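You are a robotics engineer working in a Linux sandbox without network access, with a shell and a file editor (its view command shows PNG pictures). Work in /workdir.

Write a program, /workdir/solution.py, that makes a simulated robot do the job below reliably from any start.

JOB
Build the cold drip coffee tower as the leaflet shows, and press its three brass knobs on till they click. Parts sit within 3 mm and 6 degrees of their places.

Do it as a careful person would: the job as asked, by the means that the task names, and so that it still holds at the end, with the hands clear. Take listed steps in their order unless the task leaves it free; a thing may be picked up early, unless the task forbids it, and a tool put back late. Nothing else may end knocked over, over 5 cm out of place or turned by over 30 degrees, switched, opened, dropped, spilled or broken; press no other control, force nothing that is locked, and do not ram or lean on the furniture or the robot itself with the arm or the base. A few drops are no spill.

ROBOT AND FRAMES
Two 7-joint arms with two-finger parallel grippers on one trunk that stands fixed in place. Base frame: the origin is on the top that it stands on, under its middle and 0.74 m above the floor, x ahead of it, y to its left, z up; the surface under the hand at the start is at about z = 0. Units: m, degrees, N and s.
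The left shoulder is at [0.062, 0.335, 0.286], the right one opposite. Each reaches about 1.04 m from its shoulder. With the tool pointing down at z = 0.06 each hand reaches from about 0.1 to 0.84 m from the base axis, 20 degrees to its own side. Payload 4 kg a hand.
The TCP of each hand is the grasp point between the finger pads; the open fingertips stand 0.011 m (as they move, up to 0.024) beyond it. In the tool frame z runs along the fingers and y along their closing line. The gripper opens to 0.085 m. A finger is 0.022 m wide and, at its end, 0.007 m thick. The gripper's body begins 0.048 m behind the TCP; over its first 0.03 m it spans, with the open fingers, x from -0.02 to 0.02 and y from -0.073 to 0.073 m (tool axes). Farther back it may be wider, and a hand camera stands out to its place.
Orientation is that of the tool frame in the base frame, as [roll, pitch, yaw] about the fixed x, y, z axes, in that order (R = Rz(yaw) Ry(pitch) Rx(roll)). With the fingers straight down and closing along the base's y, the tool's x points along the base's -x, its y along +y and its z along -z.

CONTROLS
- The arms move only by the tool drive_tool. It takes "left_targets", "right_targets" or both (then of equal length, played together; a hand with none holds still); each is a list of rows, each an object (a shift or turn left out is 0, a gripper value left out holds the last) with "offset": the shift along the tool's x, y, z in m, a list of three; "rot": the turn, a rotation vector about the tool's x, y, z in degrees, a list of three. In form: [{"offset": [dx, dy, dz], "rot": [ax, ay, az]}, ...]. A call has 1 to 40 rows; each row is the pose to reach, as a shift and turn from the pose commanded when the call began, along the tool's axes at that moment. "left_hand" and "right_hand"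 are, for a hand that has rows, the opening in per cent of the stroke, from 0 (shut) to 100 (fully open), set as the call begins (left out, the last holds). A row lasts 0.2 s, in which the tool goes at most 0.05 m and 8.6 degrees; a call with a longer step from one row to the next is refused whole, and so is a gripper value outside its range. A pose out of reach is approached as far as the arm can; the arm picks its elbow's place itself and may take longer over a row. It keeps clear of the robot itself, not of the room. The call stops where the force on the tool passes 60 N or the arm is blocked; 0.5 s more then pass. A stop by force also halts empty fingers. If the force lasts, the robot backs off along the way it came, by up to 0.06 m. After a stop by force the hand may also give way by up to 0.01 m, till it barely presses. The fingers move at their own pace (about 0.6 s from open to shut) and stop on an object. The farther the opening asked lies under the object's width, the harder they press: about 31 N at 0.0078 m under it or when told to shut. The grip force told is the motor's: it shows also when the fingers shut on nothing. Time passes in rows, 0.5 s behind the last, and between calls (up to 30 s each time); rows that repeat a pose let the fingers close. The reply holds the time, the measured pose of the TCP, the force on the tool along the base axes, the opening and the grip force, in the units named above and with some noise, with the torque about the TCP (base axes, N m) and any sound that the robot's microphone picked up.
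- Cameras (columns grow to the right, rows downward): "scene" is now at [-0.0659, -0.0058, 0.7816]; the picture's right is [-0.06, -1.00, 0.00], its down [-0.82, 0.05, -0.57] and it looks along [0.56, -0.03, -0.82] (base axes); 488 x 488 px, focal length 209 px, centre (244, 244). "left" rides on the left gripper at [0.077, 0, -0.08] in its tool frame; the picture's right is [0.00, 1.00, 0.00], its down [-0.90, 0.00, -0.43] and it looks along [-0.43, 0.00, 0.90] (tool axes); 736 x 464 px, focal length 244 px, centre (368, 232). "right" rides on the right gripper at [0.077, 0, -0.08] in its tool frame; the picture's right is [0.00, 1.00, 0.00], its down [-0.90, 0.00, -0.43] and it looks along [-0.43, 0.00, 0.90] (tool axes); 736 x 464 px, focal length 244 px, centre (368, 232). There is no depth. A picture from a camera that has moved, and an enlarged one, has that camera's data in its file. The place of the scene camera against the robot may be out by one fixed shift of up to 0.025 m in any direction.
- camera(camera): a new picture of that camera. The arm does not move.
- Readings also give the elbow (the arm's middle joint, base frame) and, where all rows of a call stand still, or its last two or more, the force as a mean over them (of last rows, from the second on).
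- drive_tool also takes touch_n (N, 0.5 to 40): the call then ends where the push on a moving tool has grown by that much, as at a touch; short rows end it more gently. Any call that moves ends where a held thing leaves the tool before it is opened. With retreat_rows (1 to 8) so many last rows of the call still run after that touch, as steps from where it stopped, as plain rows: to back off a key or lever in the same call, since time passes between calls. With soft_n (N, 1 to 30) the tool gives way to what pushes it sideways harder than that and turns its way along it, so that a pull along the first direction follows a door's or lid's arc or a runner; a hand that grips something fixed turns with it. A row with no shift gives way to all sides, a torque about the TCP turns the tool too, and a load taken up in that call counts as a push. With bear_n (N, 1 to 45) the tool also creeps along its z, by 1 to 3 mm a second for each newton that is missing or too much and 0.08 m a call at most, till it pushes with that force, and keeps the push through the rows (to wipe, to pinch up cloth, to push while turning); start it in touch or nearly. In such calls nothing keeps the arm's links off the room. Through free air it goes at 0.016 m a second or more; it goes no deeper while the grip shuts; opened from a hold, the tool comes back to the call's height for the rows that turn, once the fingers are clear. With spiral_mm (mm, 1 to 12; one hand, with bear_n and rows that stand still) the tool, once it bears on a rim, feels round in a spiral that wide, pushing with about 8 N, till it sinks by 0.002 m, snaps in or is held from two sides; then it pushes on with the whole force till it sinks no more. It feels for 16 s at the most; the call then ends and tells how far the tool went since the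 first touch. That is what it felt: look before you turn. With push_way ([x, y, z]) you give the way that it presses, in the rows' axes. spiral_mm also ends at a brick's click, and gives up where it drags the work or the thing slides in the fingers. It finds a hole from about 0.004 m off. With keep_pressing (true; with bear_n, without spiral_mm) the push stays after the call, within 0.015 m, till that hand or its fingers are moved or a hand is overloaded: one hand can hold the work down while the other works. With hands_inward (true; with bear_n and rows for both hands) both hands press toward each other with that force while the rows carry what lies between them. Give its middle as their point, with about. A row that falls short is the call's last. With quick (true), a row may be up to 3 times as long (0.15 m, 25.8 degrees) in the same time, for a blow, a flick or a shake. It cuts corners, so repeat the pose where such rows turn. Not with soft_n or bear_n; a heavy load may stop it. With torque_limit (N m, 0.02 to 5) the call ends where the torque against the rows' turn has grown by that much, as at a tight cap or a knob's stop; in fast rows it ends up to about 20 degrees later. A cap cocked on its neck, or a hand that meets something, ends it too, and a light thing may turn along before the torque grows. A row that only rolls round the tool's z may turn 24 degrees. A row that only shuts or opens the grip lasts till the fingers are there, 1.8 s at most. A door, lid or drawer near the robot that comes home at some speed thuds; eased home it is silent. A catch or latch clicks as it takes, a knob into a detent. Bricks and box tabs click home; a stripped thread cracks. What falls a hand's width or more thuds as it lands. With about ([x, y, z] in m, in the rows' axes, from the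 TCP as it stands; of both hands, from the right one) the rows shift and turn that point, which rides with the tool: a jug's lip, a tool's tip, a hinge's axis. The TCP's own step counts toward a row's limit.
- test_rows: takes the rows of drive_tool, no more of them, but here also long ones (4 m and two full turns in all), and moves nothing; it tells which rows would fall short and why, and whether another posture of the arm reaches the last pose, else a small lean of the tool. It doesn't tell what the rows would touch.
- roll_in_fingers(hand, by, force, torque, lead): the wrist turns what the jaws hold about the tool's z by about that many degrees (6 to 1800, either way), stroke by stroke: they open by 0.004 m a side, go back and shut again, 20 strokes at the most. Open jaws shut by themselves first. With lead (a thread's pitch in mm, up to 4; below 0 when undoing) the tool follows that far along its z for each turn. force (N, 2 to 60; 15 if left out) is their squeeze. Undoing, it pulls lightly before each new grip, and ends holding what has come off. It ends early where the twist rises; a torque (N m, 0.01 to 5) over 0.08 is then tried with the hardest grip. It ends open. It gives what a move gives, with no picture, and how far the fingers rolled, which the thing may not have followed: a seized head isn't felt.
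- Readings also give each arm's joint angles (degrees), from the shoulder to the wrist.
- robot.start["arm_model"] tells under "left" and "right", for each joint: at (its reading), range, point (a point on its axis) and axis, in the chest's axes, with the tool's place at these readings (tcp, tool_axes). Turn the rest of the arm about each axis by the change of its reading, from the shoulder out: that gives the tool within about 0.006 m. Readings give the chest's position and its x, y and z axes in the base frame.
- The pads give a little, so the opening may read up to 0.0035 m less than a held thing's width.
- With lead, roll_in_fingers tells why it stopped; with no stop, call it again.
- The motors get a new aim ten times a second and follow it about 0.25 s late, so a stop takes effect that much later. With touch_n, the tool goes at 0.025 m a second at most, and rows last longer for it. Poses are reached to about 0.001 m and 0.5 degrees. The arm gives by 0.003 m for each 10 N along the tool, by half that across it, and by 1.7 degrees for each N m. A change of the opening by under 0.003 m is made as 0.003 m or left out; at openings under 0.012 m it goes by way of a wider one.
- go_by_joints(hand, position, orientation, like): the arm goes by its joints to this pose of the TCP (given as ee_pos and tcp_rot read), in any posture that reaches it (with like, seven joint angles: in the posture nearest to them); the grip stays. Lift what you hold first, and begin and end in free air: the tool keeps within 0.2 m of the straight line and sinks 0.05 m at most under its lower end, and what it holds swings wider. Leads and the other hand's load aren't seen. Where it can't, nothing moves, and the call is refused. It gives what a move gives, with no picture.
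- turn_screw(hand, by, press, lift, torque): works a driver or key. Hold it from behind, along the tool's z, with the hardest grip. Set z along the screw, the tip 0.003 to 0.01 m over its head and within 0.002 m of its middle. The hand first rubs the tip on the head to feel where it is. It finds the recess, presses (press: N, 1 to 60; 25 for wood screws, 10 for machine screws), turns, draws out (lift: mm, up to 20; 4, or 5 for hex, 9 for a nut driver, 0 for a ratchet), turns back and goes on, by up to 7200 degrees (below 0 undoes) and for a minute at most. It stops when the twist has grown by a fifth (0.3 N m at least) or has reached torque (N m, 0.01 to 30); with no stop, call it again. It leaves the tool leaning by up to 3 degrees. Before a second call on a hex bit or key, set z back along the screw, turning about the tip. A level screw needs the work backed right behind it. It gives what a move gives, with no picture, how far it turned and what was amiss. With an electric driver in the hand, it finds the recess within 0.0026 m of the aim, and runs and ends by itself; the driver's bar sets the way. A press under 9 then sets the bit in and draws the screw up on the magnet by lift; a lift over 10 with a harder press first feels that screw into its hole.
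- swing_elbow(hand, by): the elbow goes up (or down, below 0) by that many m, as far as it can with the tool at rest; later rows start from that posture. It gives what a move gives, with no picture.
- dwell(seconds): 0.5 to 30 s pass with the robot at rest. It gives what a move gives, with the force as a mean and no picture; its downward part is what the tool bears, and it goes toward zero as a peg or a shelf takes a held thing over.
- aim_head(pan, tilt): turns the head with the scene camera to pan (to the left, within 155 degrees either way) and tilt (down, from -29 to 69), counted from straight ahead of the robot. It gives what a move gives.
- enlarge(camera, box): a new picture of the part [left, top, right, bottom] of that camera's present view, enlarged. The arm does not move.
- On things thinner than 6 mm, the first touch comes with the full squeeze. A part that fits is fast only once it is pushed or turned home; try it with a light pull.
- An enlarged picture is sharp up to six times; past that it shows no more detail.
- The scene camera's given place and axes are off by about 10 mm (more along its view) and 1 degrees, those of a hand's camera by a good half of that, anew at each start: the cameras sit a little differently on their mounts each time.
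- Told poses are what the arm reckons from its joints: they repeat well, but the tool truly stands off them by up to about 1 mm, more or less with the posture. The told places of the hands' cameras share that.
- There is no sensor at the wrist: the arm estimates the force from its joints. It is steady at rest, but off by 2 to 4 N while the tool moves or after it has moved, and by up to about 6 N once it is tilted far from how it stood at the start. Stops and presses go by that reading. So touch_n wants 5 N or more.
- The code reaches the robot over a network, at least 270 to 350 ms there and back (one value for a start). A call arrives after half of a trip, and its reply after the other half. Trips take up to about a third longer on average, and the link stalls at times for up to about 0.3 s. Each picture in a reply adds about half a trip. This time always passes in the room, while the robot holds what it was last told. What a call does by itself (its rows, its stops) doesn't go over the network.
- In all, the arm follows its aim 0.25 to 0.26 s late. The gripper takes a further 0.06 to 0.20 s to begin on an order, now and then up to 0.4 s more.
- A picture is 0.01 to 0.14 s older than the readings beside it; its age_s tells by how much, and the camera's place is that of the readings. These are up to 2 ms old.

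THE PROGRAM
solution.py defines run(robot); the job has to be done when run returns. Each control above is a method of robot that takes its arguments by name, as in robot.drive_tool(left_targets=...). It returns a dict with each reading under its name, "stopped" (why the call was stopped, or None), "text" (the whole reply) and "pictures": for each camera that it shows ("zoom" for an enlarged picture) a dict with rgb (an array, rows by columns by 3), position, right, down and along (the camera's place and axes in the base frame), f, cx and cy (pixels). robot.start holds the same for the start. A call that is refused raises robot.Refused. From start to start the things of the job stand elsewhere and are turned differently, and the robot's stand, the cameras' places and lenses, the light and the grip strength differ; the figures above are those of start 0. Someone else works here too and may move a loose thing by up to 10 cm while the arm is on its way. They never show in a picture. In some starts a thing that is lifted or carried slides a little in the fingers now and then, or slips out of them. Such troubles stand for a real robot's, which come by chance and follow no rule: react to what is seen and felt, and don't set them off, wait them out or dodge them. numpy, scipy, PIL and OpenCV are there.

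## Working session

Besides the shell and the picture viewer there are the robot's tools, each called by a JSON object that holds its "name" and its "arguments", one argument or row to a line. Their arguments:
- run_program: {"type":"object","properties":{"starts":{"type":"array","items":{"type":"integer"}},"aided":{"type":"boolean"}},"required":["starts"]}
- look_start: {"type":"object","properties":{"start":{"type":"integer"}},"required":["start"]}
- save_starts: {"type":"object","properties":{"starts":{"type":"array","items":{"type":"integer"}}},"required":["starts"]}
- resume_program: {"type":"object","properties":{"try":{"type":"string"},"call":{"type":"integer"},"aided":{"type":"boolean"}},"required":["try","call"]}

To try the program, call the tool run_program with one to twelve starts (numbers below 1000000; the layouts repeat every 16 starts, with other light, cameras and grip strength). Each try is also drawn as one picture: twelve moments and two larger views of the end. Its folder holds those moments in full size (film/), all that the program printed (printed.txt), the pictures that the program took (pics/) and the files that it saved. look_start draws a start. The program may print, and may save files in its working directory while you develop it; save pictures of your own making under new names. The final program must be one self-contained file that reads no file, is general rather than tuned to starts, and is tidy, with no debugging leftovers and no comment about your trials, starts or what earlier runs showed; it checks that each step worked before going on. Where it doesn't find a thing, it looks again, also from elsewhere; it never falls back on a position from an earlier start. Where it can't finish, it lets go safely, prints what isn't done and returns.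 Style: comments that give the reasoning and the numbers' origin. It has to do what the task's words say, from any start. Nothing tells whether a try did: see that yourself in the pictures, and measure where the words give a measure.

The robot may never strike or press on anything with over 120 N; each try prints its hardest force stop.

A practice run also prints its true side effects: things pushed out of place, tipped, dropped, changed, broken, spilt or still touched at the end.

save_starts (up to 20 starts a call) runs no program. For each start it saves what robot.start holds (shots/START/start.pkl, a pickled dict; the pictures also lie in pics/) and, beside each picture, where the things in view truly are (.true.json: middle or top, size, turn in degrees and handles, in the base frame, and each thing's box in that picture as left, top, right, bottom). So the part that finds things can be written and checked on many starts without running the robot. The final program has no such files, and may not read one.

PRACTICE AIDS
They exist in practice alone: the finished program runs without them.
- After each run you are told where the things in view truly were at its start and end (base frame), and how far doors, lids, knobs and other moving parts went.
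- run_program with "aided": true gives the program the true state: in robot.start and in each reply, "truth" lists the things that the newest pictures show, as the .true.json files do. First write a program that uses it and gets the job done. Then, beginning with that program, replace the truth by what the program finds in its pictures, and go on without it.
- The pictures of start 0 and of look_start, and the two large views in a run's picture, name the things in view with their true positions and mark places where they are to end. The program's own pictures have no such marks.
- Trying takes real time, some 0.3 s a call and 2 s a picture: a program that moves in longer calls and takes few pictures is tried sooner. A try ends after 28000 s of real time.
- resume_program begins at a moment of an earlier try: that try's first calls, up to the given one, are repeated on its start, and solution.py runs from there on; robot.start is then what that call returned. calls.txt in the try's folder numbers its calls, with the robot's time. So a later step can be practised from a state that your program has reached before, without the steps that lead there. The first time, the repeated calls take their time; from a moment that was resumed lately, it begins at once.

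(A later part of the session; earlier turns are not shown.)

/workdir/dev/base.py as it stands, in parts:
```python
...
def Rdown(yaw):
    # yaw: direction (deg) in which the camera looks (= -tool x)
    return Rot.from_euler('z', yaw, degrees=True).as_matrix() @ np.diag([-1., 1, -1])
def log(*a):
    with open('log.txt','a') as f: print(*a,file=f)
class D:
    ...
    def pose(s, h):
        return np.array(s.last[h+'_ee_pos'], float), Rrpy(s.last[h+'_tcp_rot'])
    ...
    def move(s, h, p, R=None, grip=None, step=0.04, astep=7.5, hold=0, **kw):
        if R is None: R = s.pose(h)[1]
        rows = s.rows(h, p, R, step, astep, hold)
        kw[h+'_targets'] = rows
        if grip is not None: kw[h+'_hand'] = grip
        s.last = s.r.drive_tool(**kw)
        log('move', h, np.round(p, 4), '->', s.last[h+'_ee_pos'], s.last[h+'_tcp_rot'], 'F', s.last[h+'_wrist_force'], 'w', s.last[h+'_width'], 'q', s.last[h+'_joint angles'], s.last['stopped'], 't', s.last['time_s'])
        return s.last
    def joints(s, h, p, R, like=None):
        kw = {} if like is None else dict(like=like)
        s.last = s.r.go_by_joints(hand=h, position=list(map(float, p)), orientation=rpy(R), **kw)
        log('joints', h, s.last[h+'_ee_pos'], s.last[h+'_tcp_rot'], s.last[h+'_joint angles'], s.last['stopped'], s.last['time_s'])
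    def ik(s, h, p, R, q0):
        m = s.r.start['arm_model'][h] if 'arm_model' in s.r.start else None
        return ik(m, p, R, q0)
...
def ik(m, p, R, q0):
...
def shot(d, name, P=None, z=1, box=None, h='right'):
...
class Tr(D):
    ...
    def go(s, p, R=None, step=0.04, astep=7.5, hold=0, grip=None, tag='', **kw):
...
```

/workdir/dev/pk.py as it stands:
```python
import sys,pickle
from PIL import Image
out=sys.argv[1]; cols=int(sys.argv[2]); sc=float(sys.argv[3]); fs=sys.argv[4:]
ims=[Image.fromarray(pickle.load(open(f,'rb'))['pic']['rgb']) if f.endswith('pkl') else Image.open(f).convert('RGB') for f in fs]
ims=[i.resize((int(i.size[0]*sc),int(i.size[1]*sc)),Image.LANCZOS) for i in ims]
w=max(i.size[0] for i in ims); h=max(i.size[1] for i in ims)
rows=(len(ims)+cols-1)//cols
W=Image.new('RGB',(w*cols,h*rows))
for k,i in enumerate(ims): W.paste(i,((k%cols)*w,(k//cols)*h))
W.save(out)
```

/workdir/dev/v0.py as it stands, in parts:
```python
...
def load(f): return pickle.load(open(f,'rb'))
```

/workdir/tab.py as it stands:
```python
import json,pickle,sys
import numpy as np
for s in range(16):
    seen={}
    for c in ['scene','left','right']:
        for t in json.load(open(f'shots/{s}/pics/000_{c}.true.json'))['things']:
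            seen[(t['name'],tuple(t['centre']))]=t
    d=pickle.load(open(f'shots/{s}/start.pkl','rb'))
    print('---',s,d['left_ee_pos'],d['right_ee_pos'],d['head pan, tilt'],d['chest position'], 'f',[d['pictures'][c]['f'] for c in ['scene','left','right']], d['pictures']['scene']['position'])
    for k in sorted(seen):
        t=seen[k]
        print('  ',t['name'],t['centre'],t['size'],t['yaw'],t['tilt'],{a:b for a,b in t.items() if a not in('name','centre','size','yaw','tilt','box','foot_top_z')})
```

View /workdir/pics/m1.png

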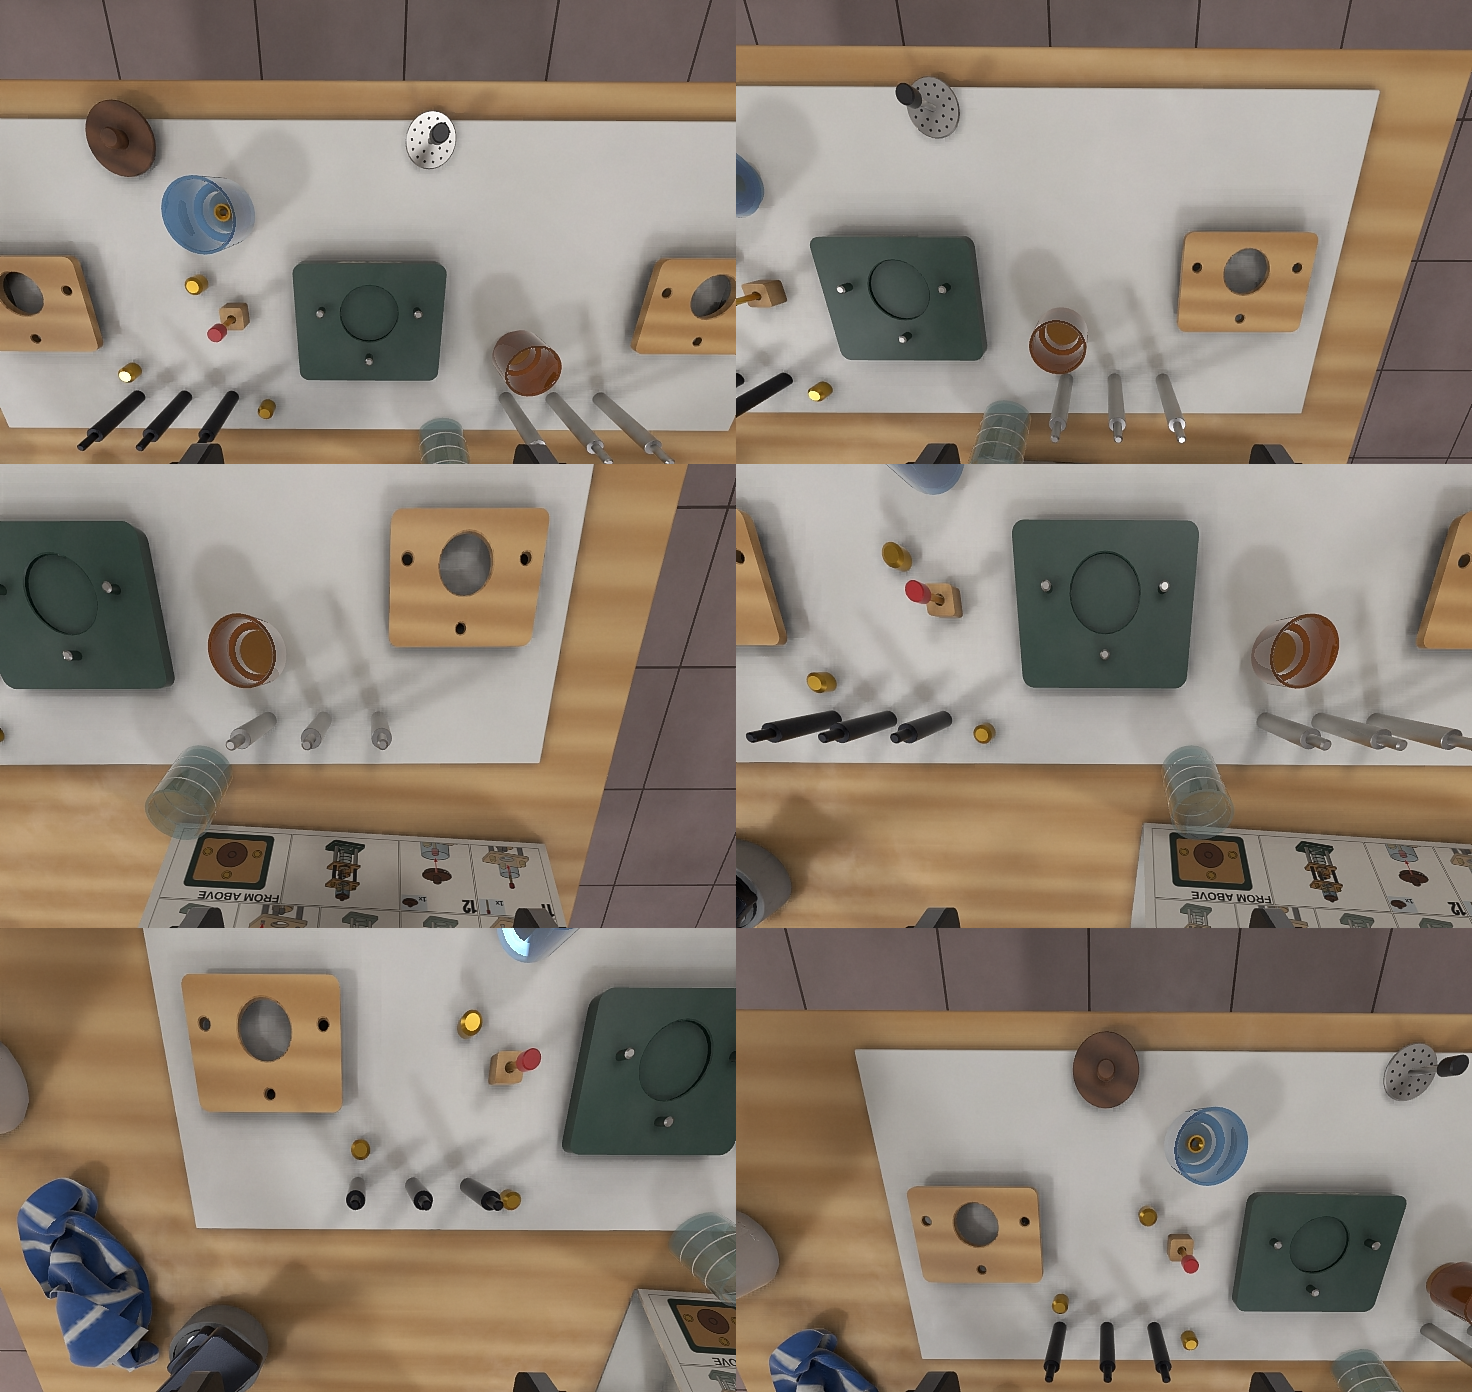

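```bash
cd /workdir; python tab.py | sed -n 1,40p | cut -c1-200; python - <<'E'
import pickle
d=pickle.load(open('shots/0/start.pkl','rb'))
print(d.keys())
print(d['arm_model']['right'])
E
```

```text
--- 0 [0.5428, 0.0301, 0.3012] [0.3772, -0.3906, 0.3135] [-3.5, 55.5] [-0.0001, 0.0001, 0.2858] f [209.4, 244.2, 244.2] [-0.0659 -0.0058  0.7816]
   amber grounds cup [0.59, -0.242, 0.039] [0.054, 0.054, 0.062] 109.0 0 {}
   blue water bowl [0.481, 0.064, 0.046] [0.058, 0.058, 0.076] 135.0 0 {}
   bowl lid [0.463, 0.163, 0.022] [0.058, 0.058, 0.028] 111.0 0 {}
   brass knob [0.342, -0.098, 0.018] [0.018, 0.018, 0.019] 107.0 0 {}
   brass knob [0.404, 0.044, 0.018] [0.018, 0.018, 0.019] -45.0 0 {}
   coffee beaker [0.454, -0.278, 0.047] [0.056, 0.056, 0.084] -99.0 15 {}
   long post [0.548, -0.286, 0.071] [0.016, 0.016, 0.125] 135.0 0 {}
   long post [0.587, -0.325, 0.071] [0.016, 0.016, 0.125] 135.0 0 {}
   long post [0.626, -0.364, 0.071] [0.016, 0.016, 0.125] 135.0 0 {}
   short post [0.244, 0.018, 0.061] [0.016, 0.016, 0.106] 135.0 0 {}
   short post [0.283, -0.021, 0.061] [0.016, 0.016, 0.106] 135.0 0 {}
   short post [0.322, -0.06, 0.061] [0.016, 0.016, 0.106] 135.0 0 {}
   spreader sieve [0.656, -0.028, 0.037] [0.045, 0.045, 0.058] 55.0 0 {}
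   tower shelf [0.271, 0.151, 0.027] [0.124, 0.096, 0.01] 135.0 0 {}
   tower shelf [0.755, -0.334, 0.027] [0.124, 0.096, 0.01] 135.0 0 {}
   valve needle [0.407, -0.003, 0.045] [0.014, 0.014, 0.07] 135.0 0 {}
--- 1 [0.4454, 0.114, 0.3115] [0.4312, -0.331, 0.2728] [2.4, 64.3] [0.0001, 0.0001, 0.2859] f [212.9, 244.2, 244.2] [-0.0812  0.0033  0.7683]
   amber grounds cup [0.552, -0.157, 0.039] [0.054, 0.054, 0.062] 132.0 0 {}
   blue water bowl [0.41, 0.134, 0.046] [0.058, 0.058, 0.076] 135.0 0 {}
   bowl lid [0.523, 0.091, 0.022] [0.058, 0.058, 0.028] 161.0 0 {}
   brass knob [0.296, 0.116, 0.018] [0.018, 0.018, 0.019] 30.0 0 {}
   brass knob [0.323, 0.022, 0.018] [0.018, 0.018, 0.019] -179.0 0 {}
   coffee beaker [0.578, -0.002, 0.05] [0.056, 0.056, 0.084] 14.0 0 {}
   long post [0.477, -0.216, 0.071] [0.016, 0.016, 0.125] 135.0 0 {}
   long post [0.516, -0.254, 0.071] [0.016, 0.016, 0.125] 135.0 0 {}
   long post [0.555, -0.293, 0.071] [0.016, 0.016, 0.125] 135.0 0 {}
   short post [0.173, 0.088, 0.061] [0.016, 0.016, 0.106] 135.0 0 {}
   short post [0.212, 0.05, 0.061] [0.016, 0.016, 0.106] 135.0 0 {}
   short post [0.251, 0.011, 0.061] [0.016, 0.016, 0.106] 135.0 0 {}
   spreader sieve [0.686, -0.041, 0.037] [0.045, 0.045, 0.058] 60.0 0 {}
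   tower shelf [0.2, 0.221, 0.027] [0.124, 0.096, 0.01] 135.0 0 {}
   tower shelf [0.685, -0.263, 0.027] [0.124, 0.096, 0.01] 135.0 0 {}
   valve needle [0.336, 0.067, 0.045] [0.014, 0.014, 0.07] 135.0 0 {}
--- 2 [0.4586, 0.033, 0.36] [0.4488, -0.4396, 0.3364] [-4.9, 58.9] [-0.0001, -0.0, 0.2857] f [195.5, 244.2, 244.2] [-0.0717 -0.0076  0.7763]
   amber grounds cup [0.746, -0.203, 0.039] [0.054, 0.054, 0.062] -29.0 0 {}
   blue water bowl [0.489, -0.008, 0.046] [0.058, 0.058, 0.076] 140.0 0 {}
   bowl lid [0.127, 0.076, 0.022] [0.058, 0.058, 0.028] -134.0 0 {}
   brass knob [0.347, -0.078, 0.018] [0.018, 0.018, 0.019] -32.0 0 {}
   brass knob [0.376, 0.041, 0.018] [0.018, 0.018, 0.019] 107.0 0 {}
dict_keys(['stopped', 'text', 'time_s', 'left_ee_pos', 'left_tcp_rot', 'left_wrist_force', 'left_wrist_torque', 'left_width', 'left_grip_force', 'left_joint angles', 'left_elbow', 'right_ee_pos', 'right_tcp_rot', 'right_wrist_force', 'right_wrist_torque', 'right_width', 'right_grip_force', 'right_joint angles', 'right_elbow', 'chest position', 'chest axes', 'head pan, tilt', 'pictures', 'arm_model'])
{'at': [-130.96, -41.53, -68.22, 101.21, -38.2, 95.53, -115.22], 'range': [[-175.0, 175.0], [-126.0, 126.0], [-175.0, 175.0], [2.0, 145.0], [-175.0, 175.0], [-117.0, 117.0], [-175.0, 175.0]], 'point': [[0.06, -0.33, -0.1283], [0.0559, -0.3265, 0.0], [0.1426, -0.217, 0.1575], [0.2387, -0.1098, 0.3111], [0.3319, -0.2957, 0.3271], [0.3771, -0.391, 0.3373], [0.3772, -0.3908, 0.1698]], 'axis': [[0.0, 0.0, 1.0], [0.7551, -0.6556, 0.0], [-0.4347, -0.5007, -0.7486], [0.7359, 0.2817, -0.6157], [-0.4247, 0.9002, -0.0958], [0.9044, 0.4267, -0.0002], [0.0004, -0.0005, 1.0]], 'slides': [False, False, False, False, False, False, False], 'tcp': [0.3771, -0.3907, 0.0278], 'tool_axes': [[-1.0, -0.0007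, 0.0004], [-0.0007, 1.0, 0.0005], [-0.0004, 0.0005, -1.0]]}
```

```bash
cd /workdir; cut -c1-190 runs/009_start16/log.txt | head -50; python dev/pk.py pics/m1.png 2 1 runs/006_start0/shelf_a_z.pkl runs/006_start0/shelf_b_z.pkl runs/009_start16/grip0.pkl runs/009_start16/grip1.pkl
```

```text
 [ 0.42 -0.05  0.3 ] err [-0.6  0.1  0.8] [-0.03  0.09 -0.3 ] F [-0.7, 0.9, -1.5] w 0.0853 0.0 None 2.2 []
 [ 0.42 -0.05  0.3 ] err [-0.4  0.   0.6] [-0.07  0.19 -0.2 ] F [0.1, 0.9, -1.2] w 0.0853 0.0 None 1.1 []
 [ 0.421 -0.05   0.3  ] err [-0.5  0.1  0.3] [-0.16  0.15 -0.2 ] F [0.0, 1.8, -1.4] w 0.0853 0.1 None 1.2 []
 [ 0.422 -0.05   0.3  ] err [-1.5  0.2  0.3] [-0.16  0.15 -0.2 ] F [0.0, 1.7, -1.4] w 0.0853 0.0 None 1.0 []
 [ 0.423 -0.05   0.3  ] err [-1.   0.3  0.8] [-0.16  0.15 -0.2 ] F [0.4, 0.9, -1.4] w 0.0853 0.1 None 1.1 []
 [ 0.422 -0.05   0.3  ] err [-0.9  0.2  0.4] [-0.07  0.19 -0.2 ] F [0.1, 0.8, -1.1] w 0.0853 0.1 None 1.1 []
 [ 0.421 -0.05   0.3  ] err [-0.8  0.2  0.4] [-0.07  0.19 -0.2 ] F [-0.2, -0.1, -0.9] w 0.0853 0.1 None 1.1 []
 [ 0.42 -0.05  0.3 ] err [-0.9  0.2  0.5] [-0.07  0.19 -0.2 ] F [-1.0, -0.1, -1.3] w 0.0853 0.1 None 1.0 []
 [ 0.42 -0.05  0.25] err [-1.4  0.5  0.4] [-0.2   0.25 -0.2 ] F [0.8, 0.2, -0.9] w 0.0853 0.1 None 1.3 []
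 [ 0.42 -0.05  0.25] err [-1.1  0.2  0.9] [-0.16  0.15 -0.2 ] F [1.0, 0.1, -0.8] w 0.0853 0.1 None 1.7 []
 [ 0.42 -0.05  0.3 ] err [-0.7  0.2  1.2] [-0.03  0.09 -0.2 ] F [0.4, 0.1, -3.3] w 0.0853 0.0 None 2.1 []
 [0.42 0.   0.25] err [-0.3  0.5  0. ] [-0.3  0.2 -0.2] F [0.4, 1.1, -2.0] w 0.0853 0.0 None 1.4 []
move left [0.3  0.5  0.33] -> [0.3004, 0.4995, 0.3302] [179.7, 0.3, -149.8] F [0.0, 1.5, 1.1] w 0.0853 q [-101.7, 37.7, -111.5, 102.8, 35.1, 92.4, 136.7] None t 59.0
joints left [0.2973, 0.2125, 0.3867] [179.6, 55.1, 119.4] [-53.2, -19.5, -6.4, 131.5, -53.5, 91.2, -61.4] None 70.1
 [0.42 0.   0.25] err [-0.7  0.1  0.8] [-0.29  0.3  -0.2 ] F [0.9, 1.2, -1.6] w 0.0853 0.0 None 2.2 []
 [0.42 0.   0.25] err [-0.5  0.1  0.5] [ 0.09  0.05 -0.2 ] F [0.2, -0.1, -0.6] w 0.0853 0.0 None 4.7 []
 [0.42 0.   0.25] err [-0.4  0.1  0.3] [ 0.09  0.05 -0.2 ] F [0.1, 0.0, -0.5] w 0.0296 0.2 None 2.5 []
 [0.42 0.   0.3 ] err [-1.6  0.2  0.7] [ 0.09  0.05 -0.2 ] F [-0.3, -0.7, -1.0] w 0.0296 0.1 None 1.9 []
 [ 0.548 -0.286  0.3  ] err [-1.3  0.9  1.1] [-0.14  0.28 -0.2 ] F [0.3, -0.4, -1.9] w 0.0357 0.1 None 3.3 []
down [ 0.548 -0.286  0.112] err [-1.7 -0.4  1. ] [-0.14  0.28 -0.2 ] F [1.0, 1.2, -1.9] w 0.0357 0.0 None 2.8 []
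shut [ 0.548 -0.286  0.112] err [-1.7 -0.3  0.9] [-0.14  0.28 -0.2 ] F [1.2, 1.4, -1.9] w 0.016 38.6 None 2.0 []
lift [ 0.548 -0.286  0.27 ] err [-1.9 -0.5  0.7] [-0.14  0.28 -0.2 ] F [0.6, -0.9, -3.3] w 0.016 38.9 None 1.8 []
 [ 0.4761 -0.1318  0.27  ] err [-1.2  0.5  0.3] [-0.21  0.21 -0.2 ] F [0.2, -0.5, -1.7] w 0.016 38.8 None 1.9 []
 [ 0.4761 -0.1318  0.177 ] err [-1.3 -0.2  0.7] [-0.14  0.28 -0.2 ] F [0.0, 0.0, -2.0] w 0.016 38.6 None 1.7 []
shot hand0 [ 0.5295 -0.1862  0.2584] 0.048
near [ 0.4761 -0.1318  0.15  ] err [-1.4  0.1  0.9] [-0.14  0.28 -0.2 ] F [0.0, 0.9, -1.6] w 0.016 39.2 None 1.6 []
insert [ 0.4761 -0.1318  0.129 ] err [-0.8  0.2  4. ] [ 0.    0.28 -0.2 ] F [0.1, 0.2, 3.3] w 0.016 38.9 None 3.1 []
[{'name': 'long post', 'centre': [0.626, -0.364, 0.071], 'size': [0.016, 0.016, 0.125], 'yaw': 135.0, 'tilt': 0, 'foot_top_z': [0.008, 0.133]}, {'name': 'long post', 'centre': [0.587, -0.325
open [ 0.4761 -0.1318  0.129 ] err [-0.8  0.3  4. ] [ 0.    0.28 -0.2 ] F [0.6, -0.6, -2.2] w 0.0357 0.0 None 2.1 []
up [ 0.4761 -0.1318  0.2   ] err [-1.1  0.1  0.6] [ 0.    0.14 -0.3 ] F [1.4, 0.1, -3.2] w 0.0357 0.1 None 1.3 []
shot after0 [ 0.5295 -0.1864  0.2812] 0.02
[{'name': 'long post', 'centre': [0.626, -0.364, 0.071], 'size': [0.016, 0.016, 0.125], 'yaw': 135.0, 'tilt': 0, 'foot_top_z': [0.008, 0.133]}, {'name': 'long post', 'centre': [0.587, -0.325
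 [ 0.4761 -0.1318  0.3   ] err [-0.8 -0.1  1.5] [ 0.    0.14 -0.2 ] F [0.6, -0.2, -1.3] w 0.0357 0.1 None 2.0 []
 [ 0.587 -0.325  0.3  ] err [-1.3  1.1  1.5] [-0.07  0.21 -0.2 ] F [0.5, -0.1, -2.6] w 0.0357 0.0 None 2.9 []
down [ 0.587 -0.325  0.112] err [-2.  -0.2  0.8] [ 0.    0.28 -0.2 ] F [0.4, 0.1, -1.7] w 0.0357 0.1 None 2.8 []
shut [ 0.587 -0.325  0.112] err [-2.   0.   0.8] [ 0.    0.28 -0.2 ] F [0.7, 0.3, -1.6] w 0.016 38.6 None 2.1 []
lift [ 0.587 -0.325  0.27 ] err [-1.5  0.3  0.9] [ 0.    0.28 -0.2 ] F [1.1, 0.4, -1.4] w 0.016 38.4 None 1.6 []
 [ 0.4761 -0.0611  0.27  ] err [-0.7  0.2  0.4] [-0.14  0.28 -0.3 ] F [-0.2, 0.4, -3.1] w 0.016 38.2 None 2.5 []
 [ 0.4761 -0.0611  0.177 ] err [-1.6 -0.2  0.2] [-0.07  0.21 -0.2 ] F [-0.2, -0.2, -1.1] w 0.016 38.9 None 1.7 []
shot hand1 [ 0.529  -0.1157  0.2581] 0.029
near [ 0.4761 -0.0611  0.15  ] err [-0.7  0.3  0.7] [-0.07  0.21 -0.2 ] F [-0.8, 0.1, -2.9] w 0.016 38.7 None 1.7 []
insert [ 0.4761 -0.0611  0.129 ] err [-0.3  0.1  3.8] [-0.07 -0.07 -0.2 ] F [1.2, -0.1, 4.3] w 0.016 38.6 None 3.1 []
[{'name': 'long post', 'centre': [0.626, -0.364, 0.071], 'size': [0.016, 0.016, 0.125], 'yaw': 135.0, 'tilt': 0, 'foot_top_z': [0.008, 0.133]}, {'name': 'long post', 'centre': [0.477, -0.062
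open [ 0.4761 -0.0611  0.129 ] err [-0.5  0.1  3.7] [-0.07 -0.07 -0.2 ] F [1.1, -0.1, -1.2] w 0.0357 0.1 None 2.1 []
up [ 0.4761 -0.0611  0.2   ] err [-1.   0.4  0.5] [-0.14  0.   -0.2 ] F [-0.2, 0.2, -1.6] w 0.0357 0.2 None 2.0 []
shot after1 [ 0.5295 -0.1148  0.2807] 0.047
[{'name': 'long post', 'centre': [0.626, -0.364, 0.071], 'size': [0.016, 0.016, 0.125], 'yaw': 135.0, 'tilt': 0, 'foot_top_z': [0.008, 0.133]}, {'name': 'long post', 'centre': [0.478, -0.062
 [ 0.4761 -0.0611  0.3   ] err [-0.6  0.1  0.4] [-0.14  0.   -0.2 ] F [0.1, -0.4, -1.7] w 0.0357 0.1 None 2.3 []
 [ 0.626 -0.364  0.3  ] err [-1.2 -0.3 -1. ] [ 0.    0.14 -0.2 ] F [-0.1, 0.7, -1.6] w 0.0357 0.1 None 2.7 []
down [ 0.626 -0.364  0.112] err [-1.8 -0.3  0.9] [-0.21  0.07 -0.2 ] F [0.4, 0.7, -1.7] w 0.0357 0.1 None 2.9 []
```

View /workdir/pics/m1.png

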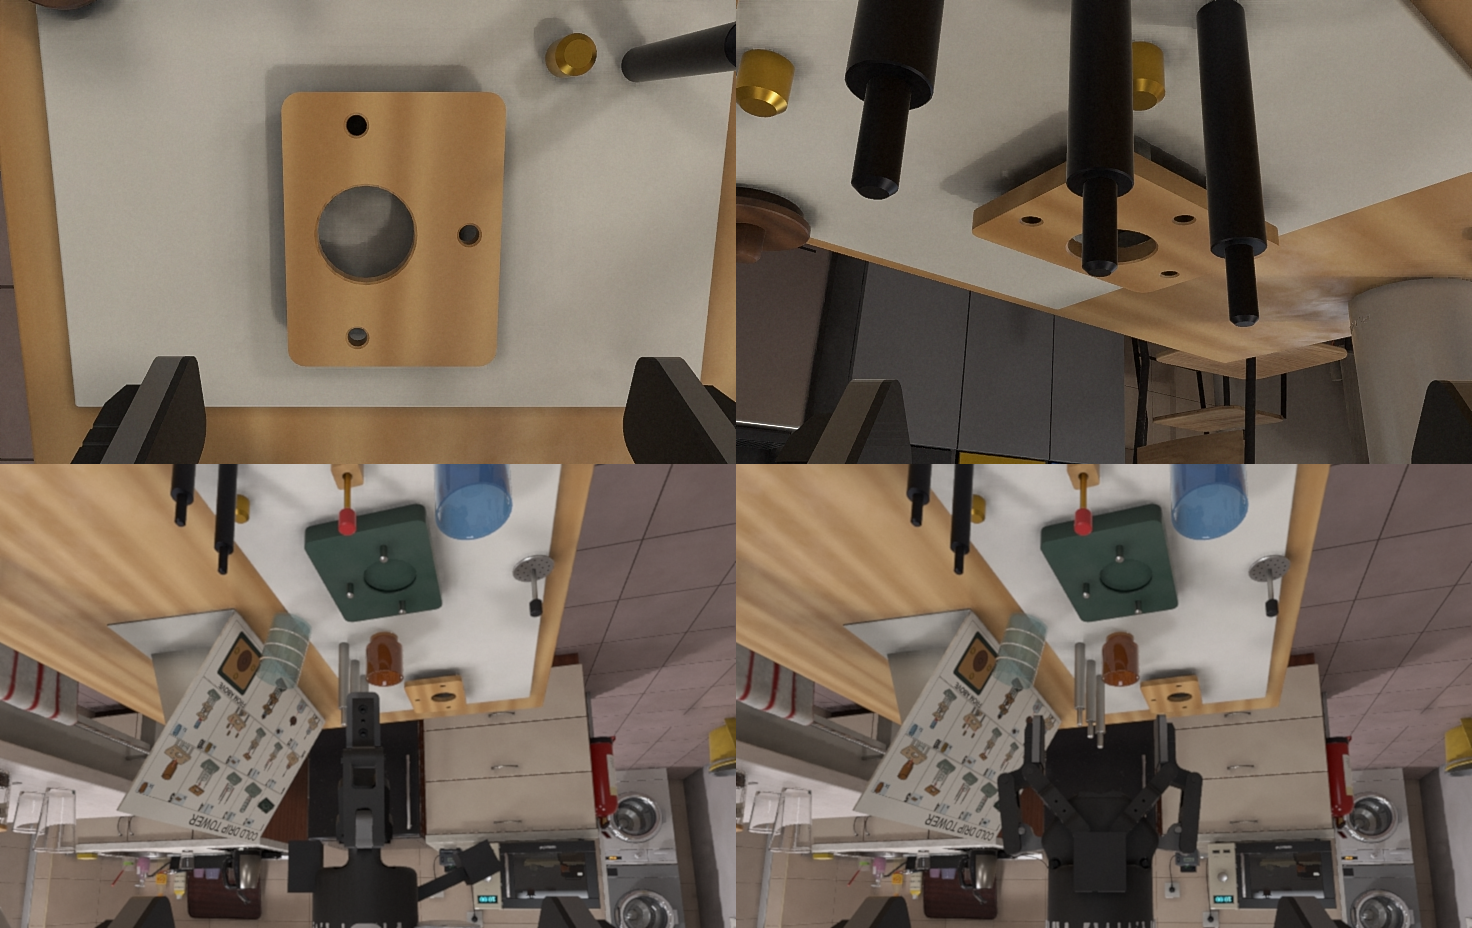

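```bash
cd /workdir; python - <<'E'
import pickle,glob
for f in ['runs/008_start16/cal0.pkl','runs/009_start16/after1.pkl','runs/007_start0/part07.pkl']:
    d=pickle.load(open(f,'rb'))
    print(f,[(t['name'],t['centre']) for t in d['truth']] if d['truth'] else None)
names=set()
for f in glob.glob('runs/00[789]*/*.pkl'):
    d=pickle.load(open(f,'rb'))
    for t in (d.get('truth') or []): names.add(t['name'])
print(names)
E
cat dev/e4.py | head -60
```

```text
runs/008_start16/cal0.pkl [('long post', [0.626, -0.364, 0.071]), ('short post', [0.322, -0.06, 0.061]), ('long post', [0.587, -0.325, 0.071]), ('short post', [0.283, -0.021, 0.061]), ('long post', [0.548, -0.286, 0.071]), ('short post', [0.244, 0.018, 0.061]), ('tower shelf', [0.755, -0.334, 0.027]), ('tower shelf', [0.271, 0.151, 0.027]), ('coffee beaker', [0.454, -0.278, 0.047]), ('amber grounds cup', [0.59, -0.242, 0.039]), ('spreader sieve', [0.656, -0.028, 0.037]), ('blue water bowl', [0.481, 0.064, 0.046]), ('valve needle', [0.407, -0.003, 0.045]), ('bowl lid', [0.463, 0.163, 0.022]), ('brass knob', [0.404, 0.044, 0.018]), ('brass knob', [0.342, -0.098, 0.018])]
runs/009_start16/after1.pkl [('long post', [0.626, -0.364, 0.071]), ('short post', [0.322, -0.06, 0.061]), ('long post', [0.478, -0.062, 0.091]), ('short post', [0.283, -0.021, 0.061]), ('long post', [0.477, -0.132, 0.091]), ('short post', [0.244, 0.018, 0.061]), ('tower shelf', [0.755, -0.334, 0.027]), ('tower shelf', [0.271, 0.151, 0.027]), ('coffee beaker', [0.454, -0.278, 0.047]), ('amber grounds cup', [0.59, -0.242, 0.039]), ('spreader sieve', [0.656, -0.028, 0.037]), ('blue water bowl', [0.481, 0.064, 0.046]), ('valve needle', [0.407, -0.003, 0.045]), ('bowl lid', [0.463, 0.163, 0.022]), ('brass knob', [0.404, 0.044, 0.018]), ('brass knob', [0.342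, -0.098, 0.018])]
runs/007_start0/part07.pkl [('long post', [0.626, -0.364, 0.071]), ('short post', [0.322, -0.06, 0.061]), ('long post', [0.587, -0.325, 0.071]), ('short post', [0.283, -0.021, 0.061]), ('long post', [0.548, -0.286, 0.071]), ('short post', [0.244, 0.018, 0.061]), ('tower shelf', [0.755, -0.334, 0.027]), ('tower shelf', [0.271, 0.151, 0.027]), ('coffee beaker', [0.454, -0.278, 0.047]), ('amber grounds cup', [0.59, -0.242, 0.039]), ('spreader sieve', [0.656, -0.028, 0.037]), ('blue water bowl', [0.481, 0.064, 0.046]), ('valve needle', [0.407, -0.003, 0.045]), ('bowl lid', [0.463, 0.163, 0.022]), ('brass knob', [0.404, 0.044, 0.018]), ('brass knob', [0.342, -0.098, 0.018])]
{'tower base', 'bowl lid', 'spreader sieve', 'tower shelf', 'cold drip tower leaflet', 'amber grounds cup', 'blue water bowl', 'valve needle', 'coffee beaker', 'brass knob', 'short post', 'long post'}
def run(robot):
    d = Tr(robot)
    R=Rdown(200)
    d.go([0.42,-0.05,0.30],R)
    d.go([0.42,-0.05,0.30],R)
    for x in (1,2,3,2,1,0): d.go([0.42+x/1000,-0.05,0.30],R)
    d.go([0.42,-0.05,0.25],R); d.go([0.42,-0.05,0.25],R,hold=3)
    d.go([0.42,-0.05,0.30],R,step=0.01)
    # gripper photos
    d.go([0.42,0.0,0.25],Rdown(180))
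    d.move('left',[0.30,0.50,0.33],Rdown(30))
    p,RR=view([0.42,0,0.31],0.36,-60,55)
    try:
        d.joints('left',p,RR)
        for k,(yaw,g) in enumerate(((210,100),(120,100),(120,35))):
            d.go([0.42,0,0.25],Rdown(yaw),grip=g,hold=2)
            r=robot.enlarge(camera='left',box=[184,60,552,292]); pickle.dump(dict(pic=r['pictures']['zoom'],p=d.pose('right')[0],R=d.pose('right')[1]),open(f'grip{k}.pkl','wb'))
    except robot.Refused as e: log('refused',e)
    O=np.array([0.5086,-0.0993]); u = np.array([-1,1])/2**.5; v = np.array([-1,-1])/2**.5
    for i,(c,pin,off) in enumerate((((0.548,-0.286),O+0.046*v,0),((0.587,-0.325),O+0.048*u-0.004*v,0.002),((0.626,-0.364),O-0.048*u-0.004*v,0.004))):
        R=Rdown(135)
        d.go([*d.cmd[0][:2],0.30]); d.go([*c,0.30],R,grip=42); d.go([*c,0.112],hold=1,tag='down'); d.go([*c,0.112],grip=0,hold=3,tag='shut')
        d.go([*c,0.27],tag='lift')
        pin=pin+off*u
        d.go([*pin,0.27]); d.go([*pin,0.104+0.043+0.03],hold=1)
        shot(d,f'hand{i}',box=[200,195,536,407])
        d.go([*pin,0.104+0.043+0.003],tag='near')
        d.go([*pin,0.104+0.028-0.003],step=0.002,touch_n=8,tag='insert')
        if d.pose('right')[0][2]>0.136:
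            p=d.pose('right')[0]
            d.go(p,hold=4,bear_n=10,spiral_mm=5,tag='spiral'); d.cmd=d.pose('right')
        log([t for t in d.last['truth'] if t['name']=='long post'])
        d.go(d.cmd[0],grip=42,hold=2,tag='open')
        d.go([*d.cmd[0][:2],0.20],tag='up')
        r=shot(d,f'after{i}',[*O,0.13],2)
        log([t for t in r['truth'] if t['name']=='long post'])
```

```bash
cd /workdir; python - <<'E'
import pickle,glob
for f in sorted(glob.glob('runs/00[789]*/*.pkl')):
    d=pickle.load(open(f,'rb'))
    for t in (d.get('truth') or []):
        if t['name'] in('tower base','cold drip tower leaflet'): print(f,t)
E
cat dev/e3.py
```

```text
runs/008_start8/cal2.pkl {'name': 'tower base', 'centre': [0.465, -0.143, 0.026], 'size': [0.15, 0.124, 0.035], 'yaw': 135.0, 'tilt': 0, 'foot_top_z': [0.008, 0.043]}
runs/008_start8/survey2.pkl {'name': 'cold drip tower leaflet', 'centre': [0.404, -0.555, 0.133], 'size': [0.42, 0.193, 0.265], 'yaw': 124.0, 'tilt': 0, 'foot_top_z': [0.0, 0.265]}
def run(robot):
    d = D(robot)
    T = robot.start['truth']
    u = np.array([-1,1,0])/2**.5; v = np.array([-1,-1,0])/2**.5
    nd = [t for t in T if t['name']=='valve needle'][0]['centre']
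    B = np.array(nd) + [0.1017,-0.0962,0]; B[2] = 0.028
    pl = d.pose('left')[0]
    d.move('left', [0.28, 0.56, 0.36])
    pr = d.pose('right')[0]
    d.move('right', [pr[0], pr[1], 0.38])
    R = Rdown(135)
    q, e = d.ik('right', [0.45,-0.25,0.38], R, [10,30,0,80,0,70,-50])
    d.joints('right', [0.45,-0.25,0.38], R, like=q.tolist())
    pickle.dump(robot.camera(camera='scene')['pictures']['scene'], open('scene.pkl','wb'))
    for i,(yaw,z) in enumerate(((105,0.18),(195,0.18),(285,0.18))):
        p = B.copy(); p[2]=z
        d.move('right', p, Rdown(yaw), hold=1)
        shot(d, f'cal{i}', B, 2.3)
    for i,(a,b) in enumerate(((0,-.04),(-0.22,-.04),(-.26,.12),(0,.12),(.26,.12),(.22,-.04))):
        p = B + a*u + b*v; p[2]=0.34
        r=np.linalg.norm(p[:2]-[.06,-.33])
        if r>0.61: p[:2]=[.06,-.33]+(p[:2]-[.06,-.33])*0.61/r
        d.move('right', p, Rdown(225), hold=1)
        shot(d, f'survey{i}', box=[145,0,591,281])
```

```bash
cd /workdir; cat > dev/e5.py <<'E'

U = np.array([-1,1,0])/2**.5; VV = np.array([-1,-1,0])/2**.5; Z=np.array([0,0,1.])
SH=np.array([.06,-.33,0])
def tip(w): return 0.011+np.sqrt(0.057**2-(w/2-0.005)**2)-0.043
def boxes(w):
    t=tip(w); B=[]
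    for s in(-1,1):
        for (x,y0,y1,z0,z1) in((.011,w/2,w/2+.008,t-.038,t),(.014,w/2,w/2+.022,t-.065,t-.03),(.02,0,max(w/2+.03,.062),-.11,t-.058)):
            B.append(([-x,min(s*y0,s*y1),z0],[x,max(s*y0,s*y1),z1]))
    B+=[([-.045,-.045,-.35],[.045,.045,-.085]),([.02,-.015,-.115],[.095,.015,-.068]),([-.065,-.02,-.115],[-.02,.02,-.07])]
    return np.array(B)
def cloud(c,r,z0,z1):
    a=np.linspace(0,2*np.pi,max(8,int(r*900)),endpoint=False)
    return np.array([[c[0]+r*np.cos(t),c[1]+r*np.sin(t),z] for t in a for z in np.linspace(z0,z1,max(2,int((z1-z0)/.012)+1))])
def clear(P,p,R,w):
    q=(P-p)@R; B=boxes(w)
    d=np.maximum(np.maximum(B[:,0][:,None]-q,q-B[:,1][:,None]),0)
    return np.linalg.norm(d,axis=2).min()
def heading(p): return np.degrees(np.arctan2(p[1]-SH[1],p[0]-SH[0]))
class E(Tr):
    def __init__(s,r):
        Tr.__init__(s,r); s.k=0; s.yaw=135.; s.bias=np.zeros(3)
    def to(s,p,yaw=None,tilt=0,**kw):
        if yaw is not None:
            while abs(yaw-s.yaw)>170:
                s.yaw+=np.sign(yaw-s.yaw)*120; s.go(s.cmd[0],Rdown(s.yaw),tag='turn')
            s.yaw=yaw
        R=Rdown(s.yaw)@Rot.from_euler('y',-tilt,degrees=True).as_matrix()
        return s.go(np.array(p)-s.bias,R,**kw)
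    def sync(s): s.bias=s.pose('right')[0]-s.cmd[0]
    def snap(s,name,P=None,z=2,box=None):
        s.k+=1; r=shot(s,f'{s.k:02d}_{name}',P,z,box); s.T=r['truth']; s.known(); return r['truth']
    def known(s):
        names={t['name'] for t in s.T}
        log('   T',[(t['name'][:9],t['centre'],t['tilt']) for t in s.T if not any(o['name']==t['name'] and np.abs(np.array(o['centre'])-t['centre']).max()<.0015 and abs(o['tilt']-t['tilt'])<2 for o in s.all)])
        for t in s.T:
            same=[o for o in s.all if o['name']==t['name']]
            n={'long post':3,'short post':3,'brass knob':3,'tower shelf':2}.get(t['name'],1)
            near=[o for o in same if np.linalg.norm(np.array(o['centre'])-t['centre'])<.01]
            if near: near[0].update(t)
            elif len(same)<n: s.all.append(dict(t))
            else:
                lost=[o for o in same if not any(k['name']==o['name'] and np.linalg.norm(np.array(o['centre'])-k['centre'])<.01 for k in s.T)]
                cand=[o for o in lost if o is s.cur] or lost
                if cand: min(cand,key=lambda o:np.linalg.norm(np.array(o['centre'])-t['centre'])).update(t)
def run(robot):
    d=E(robot); d.all=[]; d.cur=None; d.T=robot.start['truth']; d.known()
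    nd=[t for t in d.all if t['name']=='valve needle'][0]['centre']
    O=np.array([nd[0]+.1022,nd[1]-.0962,0])
    d.move('left',[0.28,0.56,0.36])
    pr=d.pose('right')[0]; d.move('right',[pr[0],pr[1],0.38])
    q,e=d.ik('right',[0.45,-0.25,0.38],Rdown(135),[10,30,0,80,0,70,-50])
    d.joints('right',[0.45,-0.25,0.38],Rdown(135),like=q.tolist()); d.cmd=(np.array([0.45,-0.25,0.38]),Rdown(135))
    for i,yaw in enumerate((105,195,285)):
        d.to(O+.18*Z,yaw,hold=1); d.snap(f'cal{i}',O+.028*Z,2.3)
    pins=[(0,.046),(.048,-.004),(-.048,-.004)]
    def at(x,y,z): return O+x*U+y*VV+z*Z
    # name, foot place, place yaw, TCP over foot, width, opening, entry depth
    job=[('coffee beaker',at(0,0,.023),180,.070,.056,.085,.006)]
    job+=[('long post',at(*p,.028),y,.095,.016,.040,.015) for p,y in zip(pins,(225,135,135))]
    job+=[('tower shelf',at(0,.038,.128),135,.0165,.040,.062,.025),('amber grounds cup',at(0,0,.122),180,.054,.054,.085,.016),('spreader sieve',at(0,0,.140),180,.066,.014,.040,.044)]
    job+=[('short post',at(*p,.138),y,.085,.016,.040,.015) for p,y in zip(pins,(225,135,135))]
    job+=[('tower shelf',at(0,.038,.222),135,.0165,.040,.062,.022)]
    job+=[('brass knob',at(*p,.232),y,.028,.018,.040,.012) for p,y in zip(pins,(225,135,135))]
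    job+=[('blue water bowl',at(0,0,.216),180,.064,.058,.085,.016),('valve needle',at(0,0,.205),180,.081,.014,.040,.09),('bowl lid',at(0,0,.286),180,.038,.014,.040,.006)]
    done=[]; top=.14
    for name,place,pyaw,gz,w,op,depth in job:
      for attempt in range(3):
        log('=====',name,attempt,d.last['time_s'])
        cand=[t for t in d.all if t['name']==name and not any(t is k for k in done)]
        if not cand: log('none'); break
        t=min(cand,key=lambda t:np.linalg.norm(np.array(t['centre'])-O)); d.cur=t
        safe=max(top,.27 if t['centre'][1]<-.25 else .14)+.045
        def plan():
            c=np.array(t['centre']); h=t['size'][2]
            g=np.array([c[0],c[1],c[2]-h/2+gz])
            if name=='tower shelf':
                a=np.radians(t['yaw']-135); g[:2]+=.028*np.array([np.cos(a+1.25*np.pi),np.sin(a+1.25*np.pi)])
            P=[cloud(o['centre'],o['size'][0]/2,*o['foot_top_z']) for o in d.all if o is not t and 'leaflet' not in o['name']]+[cloud(O,.075,.008,.043)]
            P=np.vstack(P); best=None
            r=np.linalg.norm((g-SH)[:2]); hd=heading(g)
            for yaw in ([t['yaw']] if name=='tower shelf' else np.arange(hd+60,hd+301,10)):
                tilt=0
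                if r>.69:
                    if abs(yaw-hd-180)>1: continue
                    tilt=-min(25,(r-.67)*200)
                R=Rdown(yaw)@Rot.from_euler('y',-tilt,degrees=True).as_matrix()
                sc=min(clear(P,g,R,op),.03)-abs(yaw-pyaw)*2e-5
                if (g-O)@VV>.09: sc+=.01*(-R[:,0]@VV)
                if best is None or sc>best[0]: best=(sc,yaw,tilt)
            return g,best
        if t['tilt']>25: log('lying'); break
        g,(sc,yaw,tilt)=plan()
        d.to([*d.pose('right')[0][:2],safe],tag='rise')
        d.to([*g[:2],safe],yaw,tilt,grip=op/.00085,tag='over')
        hz=t['foot_top_z'][1]+.05
        d.to([*g[:2],hz],tilt=tilt,hold=1,tag='hover'); d.sync()
        d.snap('pre',t['centre'],2)
        if t['tilt']>25: log('lying'); break
        g2,(sc,yaw2,tilt2)=plan()
        if np.linalg.norm(g2-g)>.004:
            log('MOVED',g,g2); g,yaw,tilt=g2,yaw2,tilt2
            d.to([*d.pose('right')[0][:2],safe]); d.to([*g[:2],safe],yaw,tilt); d.to([*g[:2],hz],tilt=tilt,hold=1); d.sync(); d.snap('pre',t['centre'],2)
        d.to(g,tilt=tilt,step=.01,touch_n=10,tag='down')
        d.go(d.cmd[0],grip=0,hold=2,tag='shut')
        if abs(d.last['right_width']-w)>.005:
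            log('BAD GRIP'); d.go(d.cmd[0],grip=op/.00085,hold=2); d.to([*g[:2],safe],tilt=tilt); d.snap('miss',t['centre'],1); continue
        carry=max(top,.14)+gz+.03
        d.to([*g[:2],g[2]+.05],tilt=tilt,step=.02,tag='lift0')
        d.snap('lift',box=[184,170,552,402])
        d.to([*g[:2],carry],tilt=tilt,tag='lift')
        def lost():
            if d.last['right_width']>w-.006: return False
            log('LOST'); d.go(d.cmd[0],grip=100,hold=4); d.snap('lost',t['centre'],1); d.r.camera(camera='scene'); return True
        if lost(): continue
        Rp=Rdown(pyaw); Rg=Rdown(yaw)@Rot.from_euler('y',-tilt,degrees=True).as_matrix()
        foot=np.array([g[0],g[1],g[2]-gz])
        goal=place+gz*Z
        d.to([*goal[:2],carry],pyaw,tilt,tag='carry')
        if lost(): continue
        d.to(goal+(depth+.02)*Z,tilt=tilt,hold=1,tag='hover2'); d.sync()
        if lost(): continue
        d.snap('hand',box=[184,170,552,402] if name!='tower shelf' else [100,126,636,464])
        c=np.array(t['centre']); pm=d.pose('right')[0]
        want=pm-(gz-t['size'][2]/2)*Z-(.028*VV if name=='tower shelf' else 0)
        off=c-want; log('in hand off',(off*1000).round(1),'tilt',t['tilt'],'yaw',t['yaw'])
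        if np.abs(off).max()>.0018 and np.abs(off).max()<.03: goal=goal-off
        d.to(goal+(depth+.004)*Z,tilt=tilt,step=.01,tag='near')
        d.to(goal-.005*Z,tilt=tilt,step=.004,touch_n=8,tag='insert')
        if d.pose('right')[0][2]>goal[2]+(.004 if name not in('valve needle','spreader sieve') else .022):
            d.go(d.cmd[0],hold=4,bear_n=10,spiral_mm=4,tag='spiral'); d.cmd=(d.pose('right')[0],d.cmd[1]); d.bias=np.zeros(3)
        if name=='brass knob':
            d.go(d.cmd[0],hold=10,bear_n=35,tag='press'); d.cmd=(d.pose('right')[0],d.cmd[1]); d.bias=np.zeros(3)
        log('end z rel',(d.pose('right')[0]-goal)*1000)
        d.go(d.cmd[0],grip=(w+.011)/.00085,hold=2,tag='open')
        pm=d.pose('right')[0]
        top=max(top,place[2]+t['size'][2])
        d.to([*pm[:2],place[2]+t['size'][2]+.04],tilt=tilt,step=.02,tag='up')
        d.go(d.cmd[0]+.015*Z,grip=100,hold=2)
        d.snap('after',place+t['size'][2]/2*Z,1.6)
        done.append(t); break
    d.to([*O[:2],.42])
E
cat dev/base.py dev/e5.py > solution.py; python -c "import solution"
```

```text
(no output)
```

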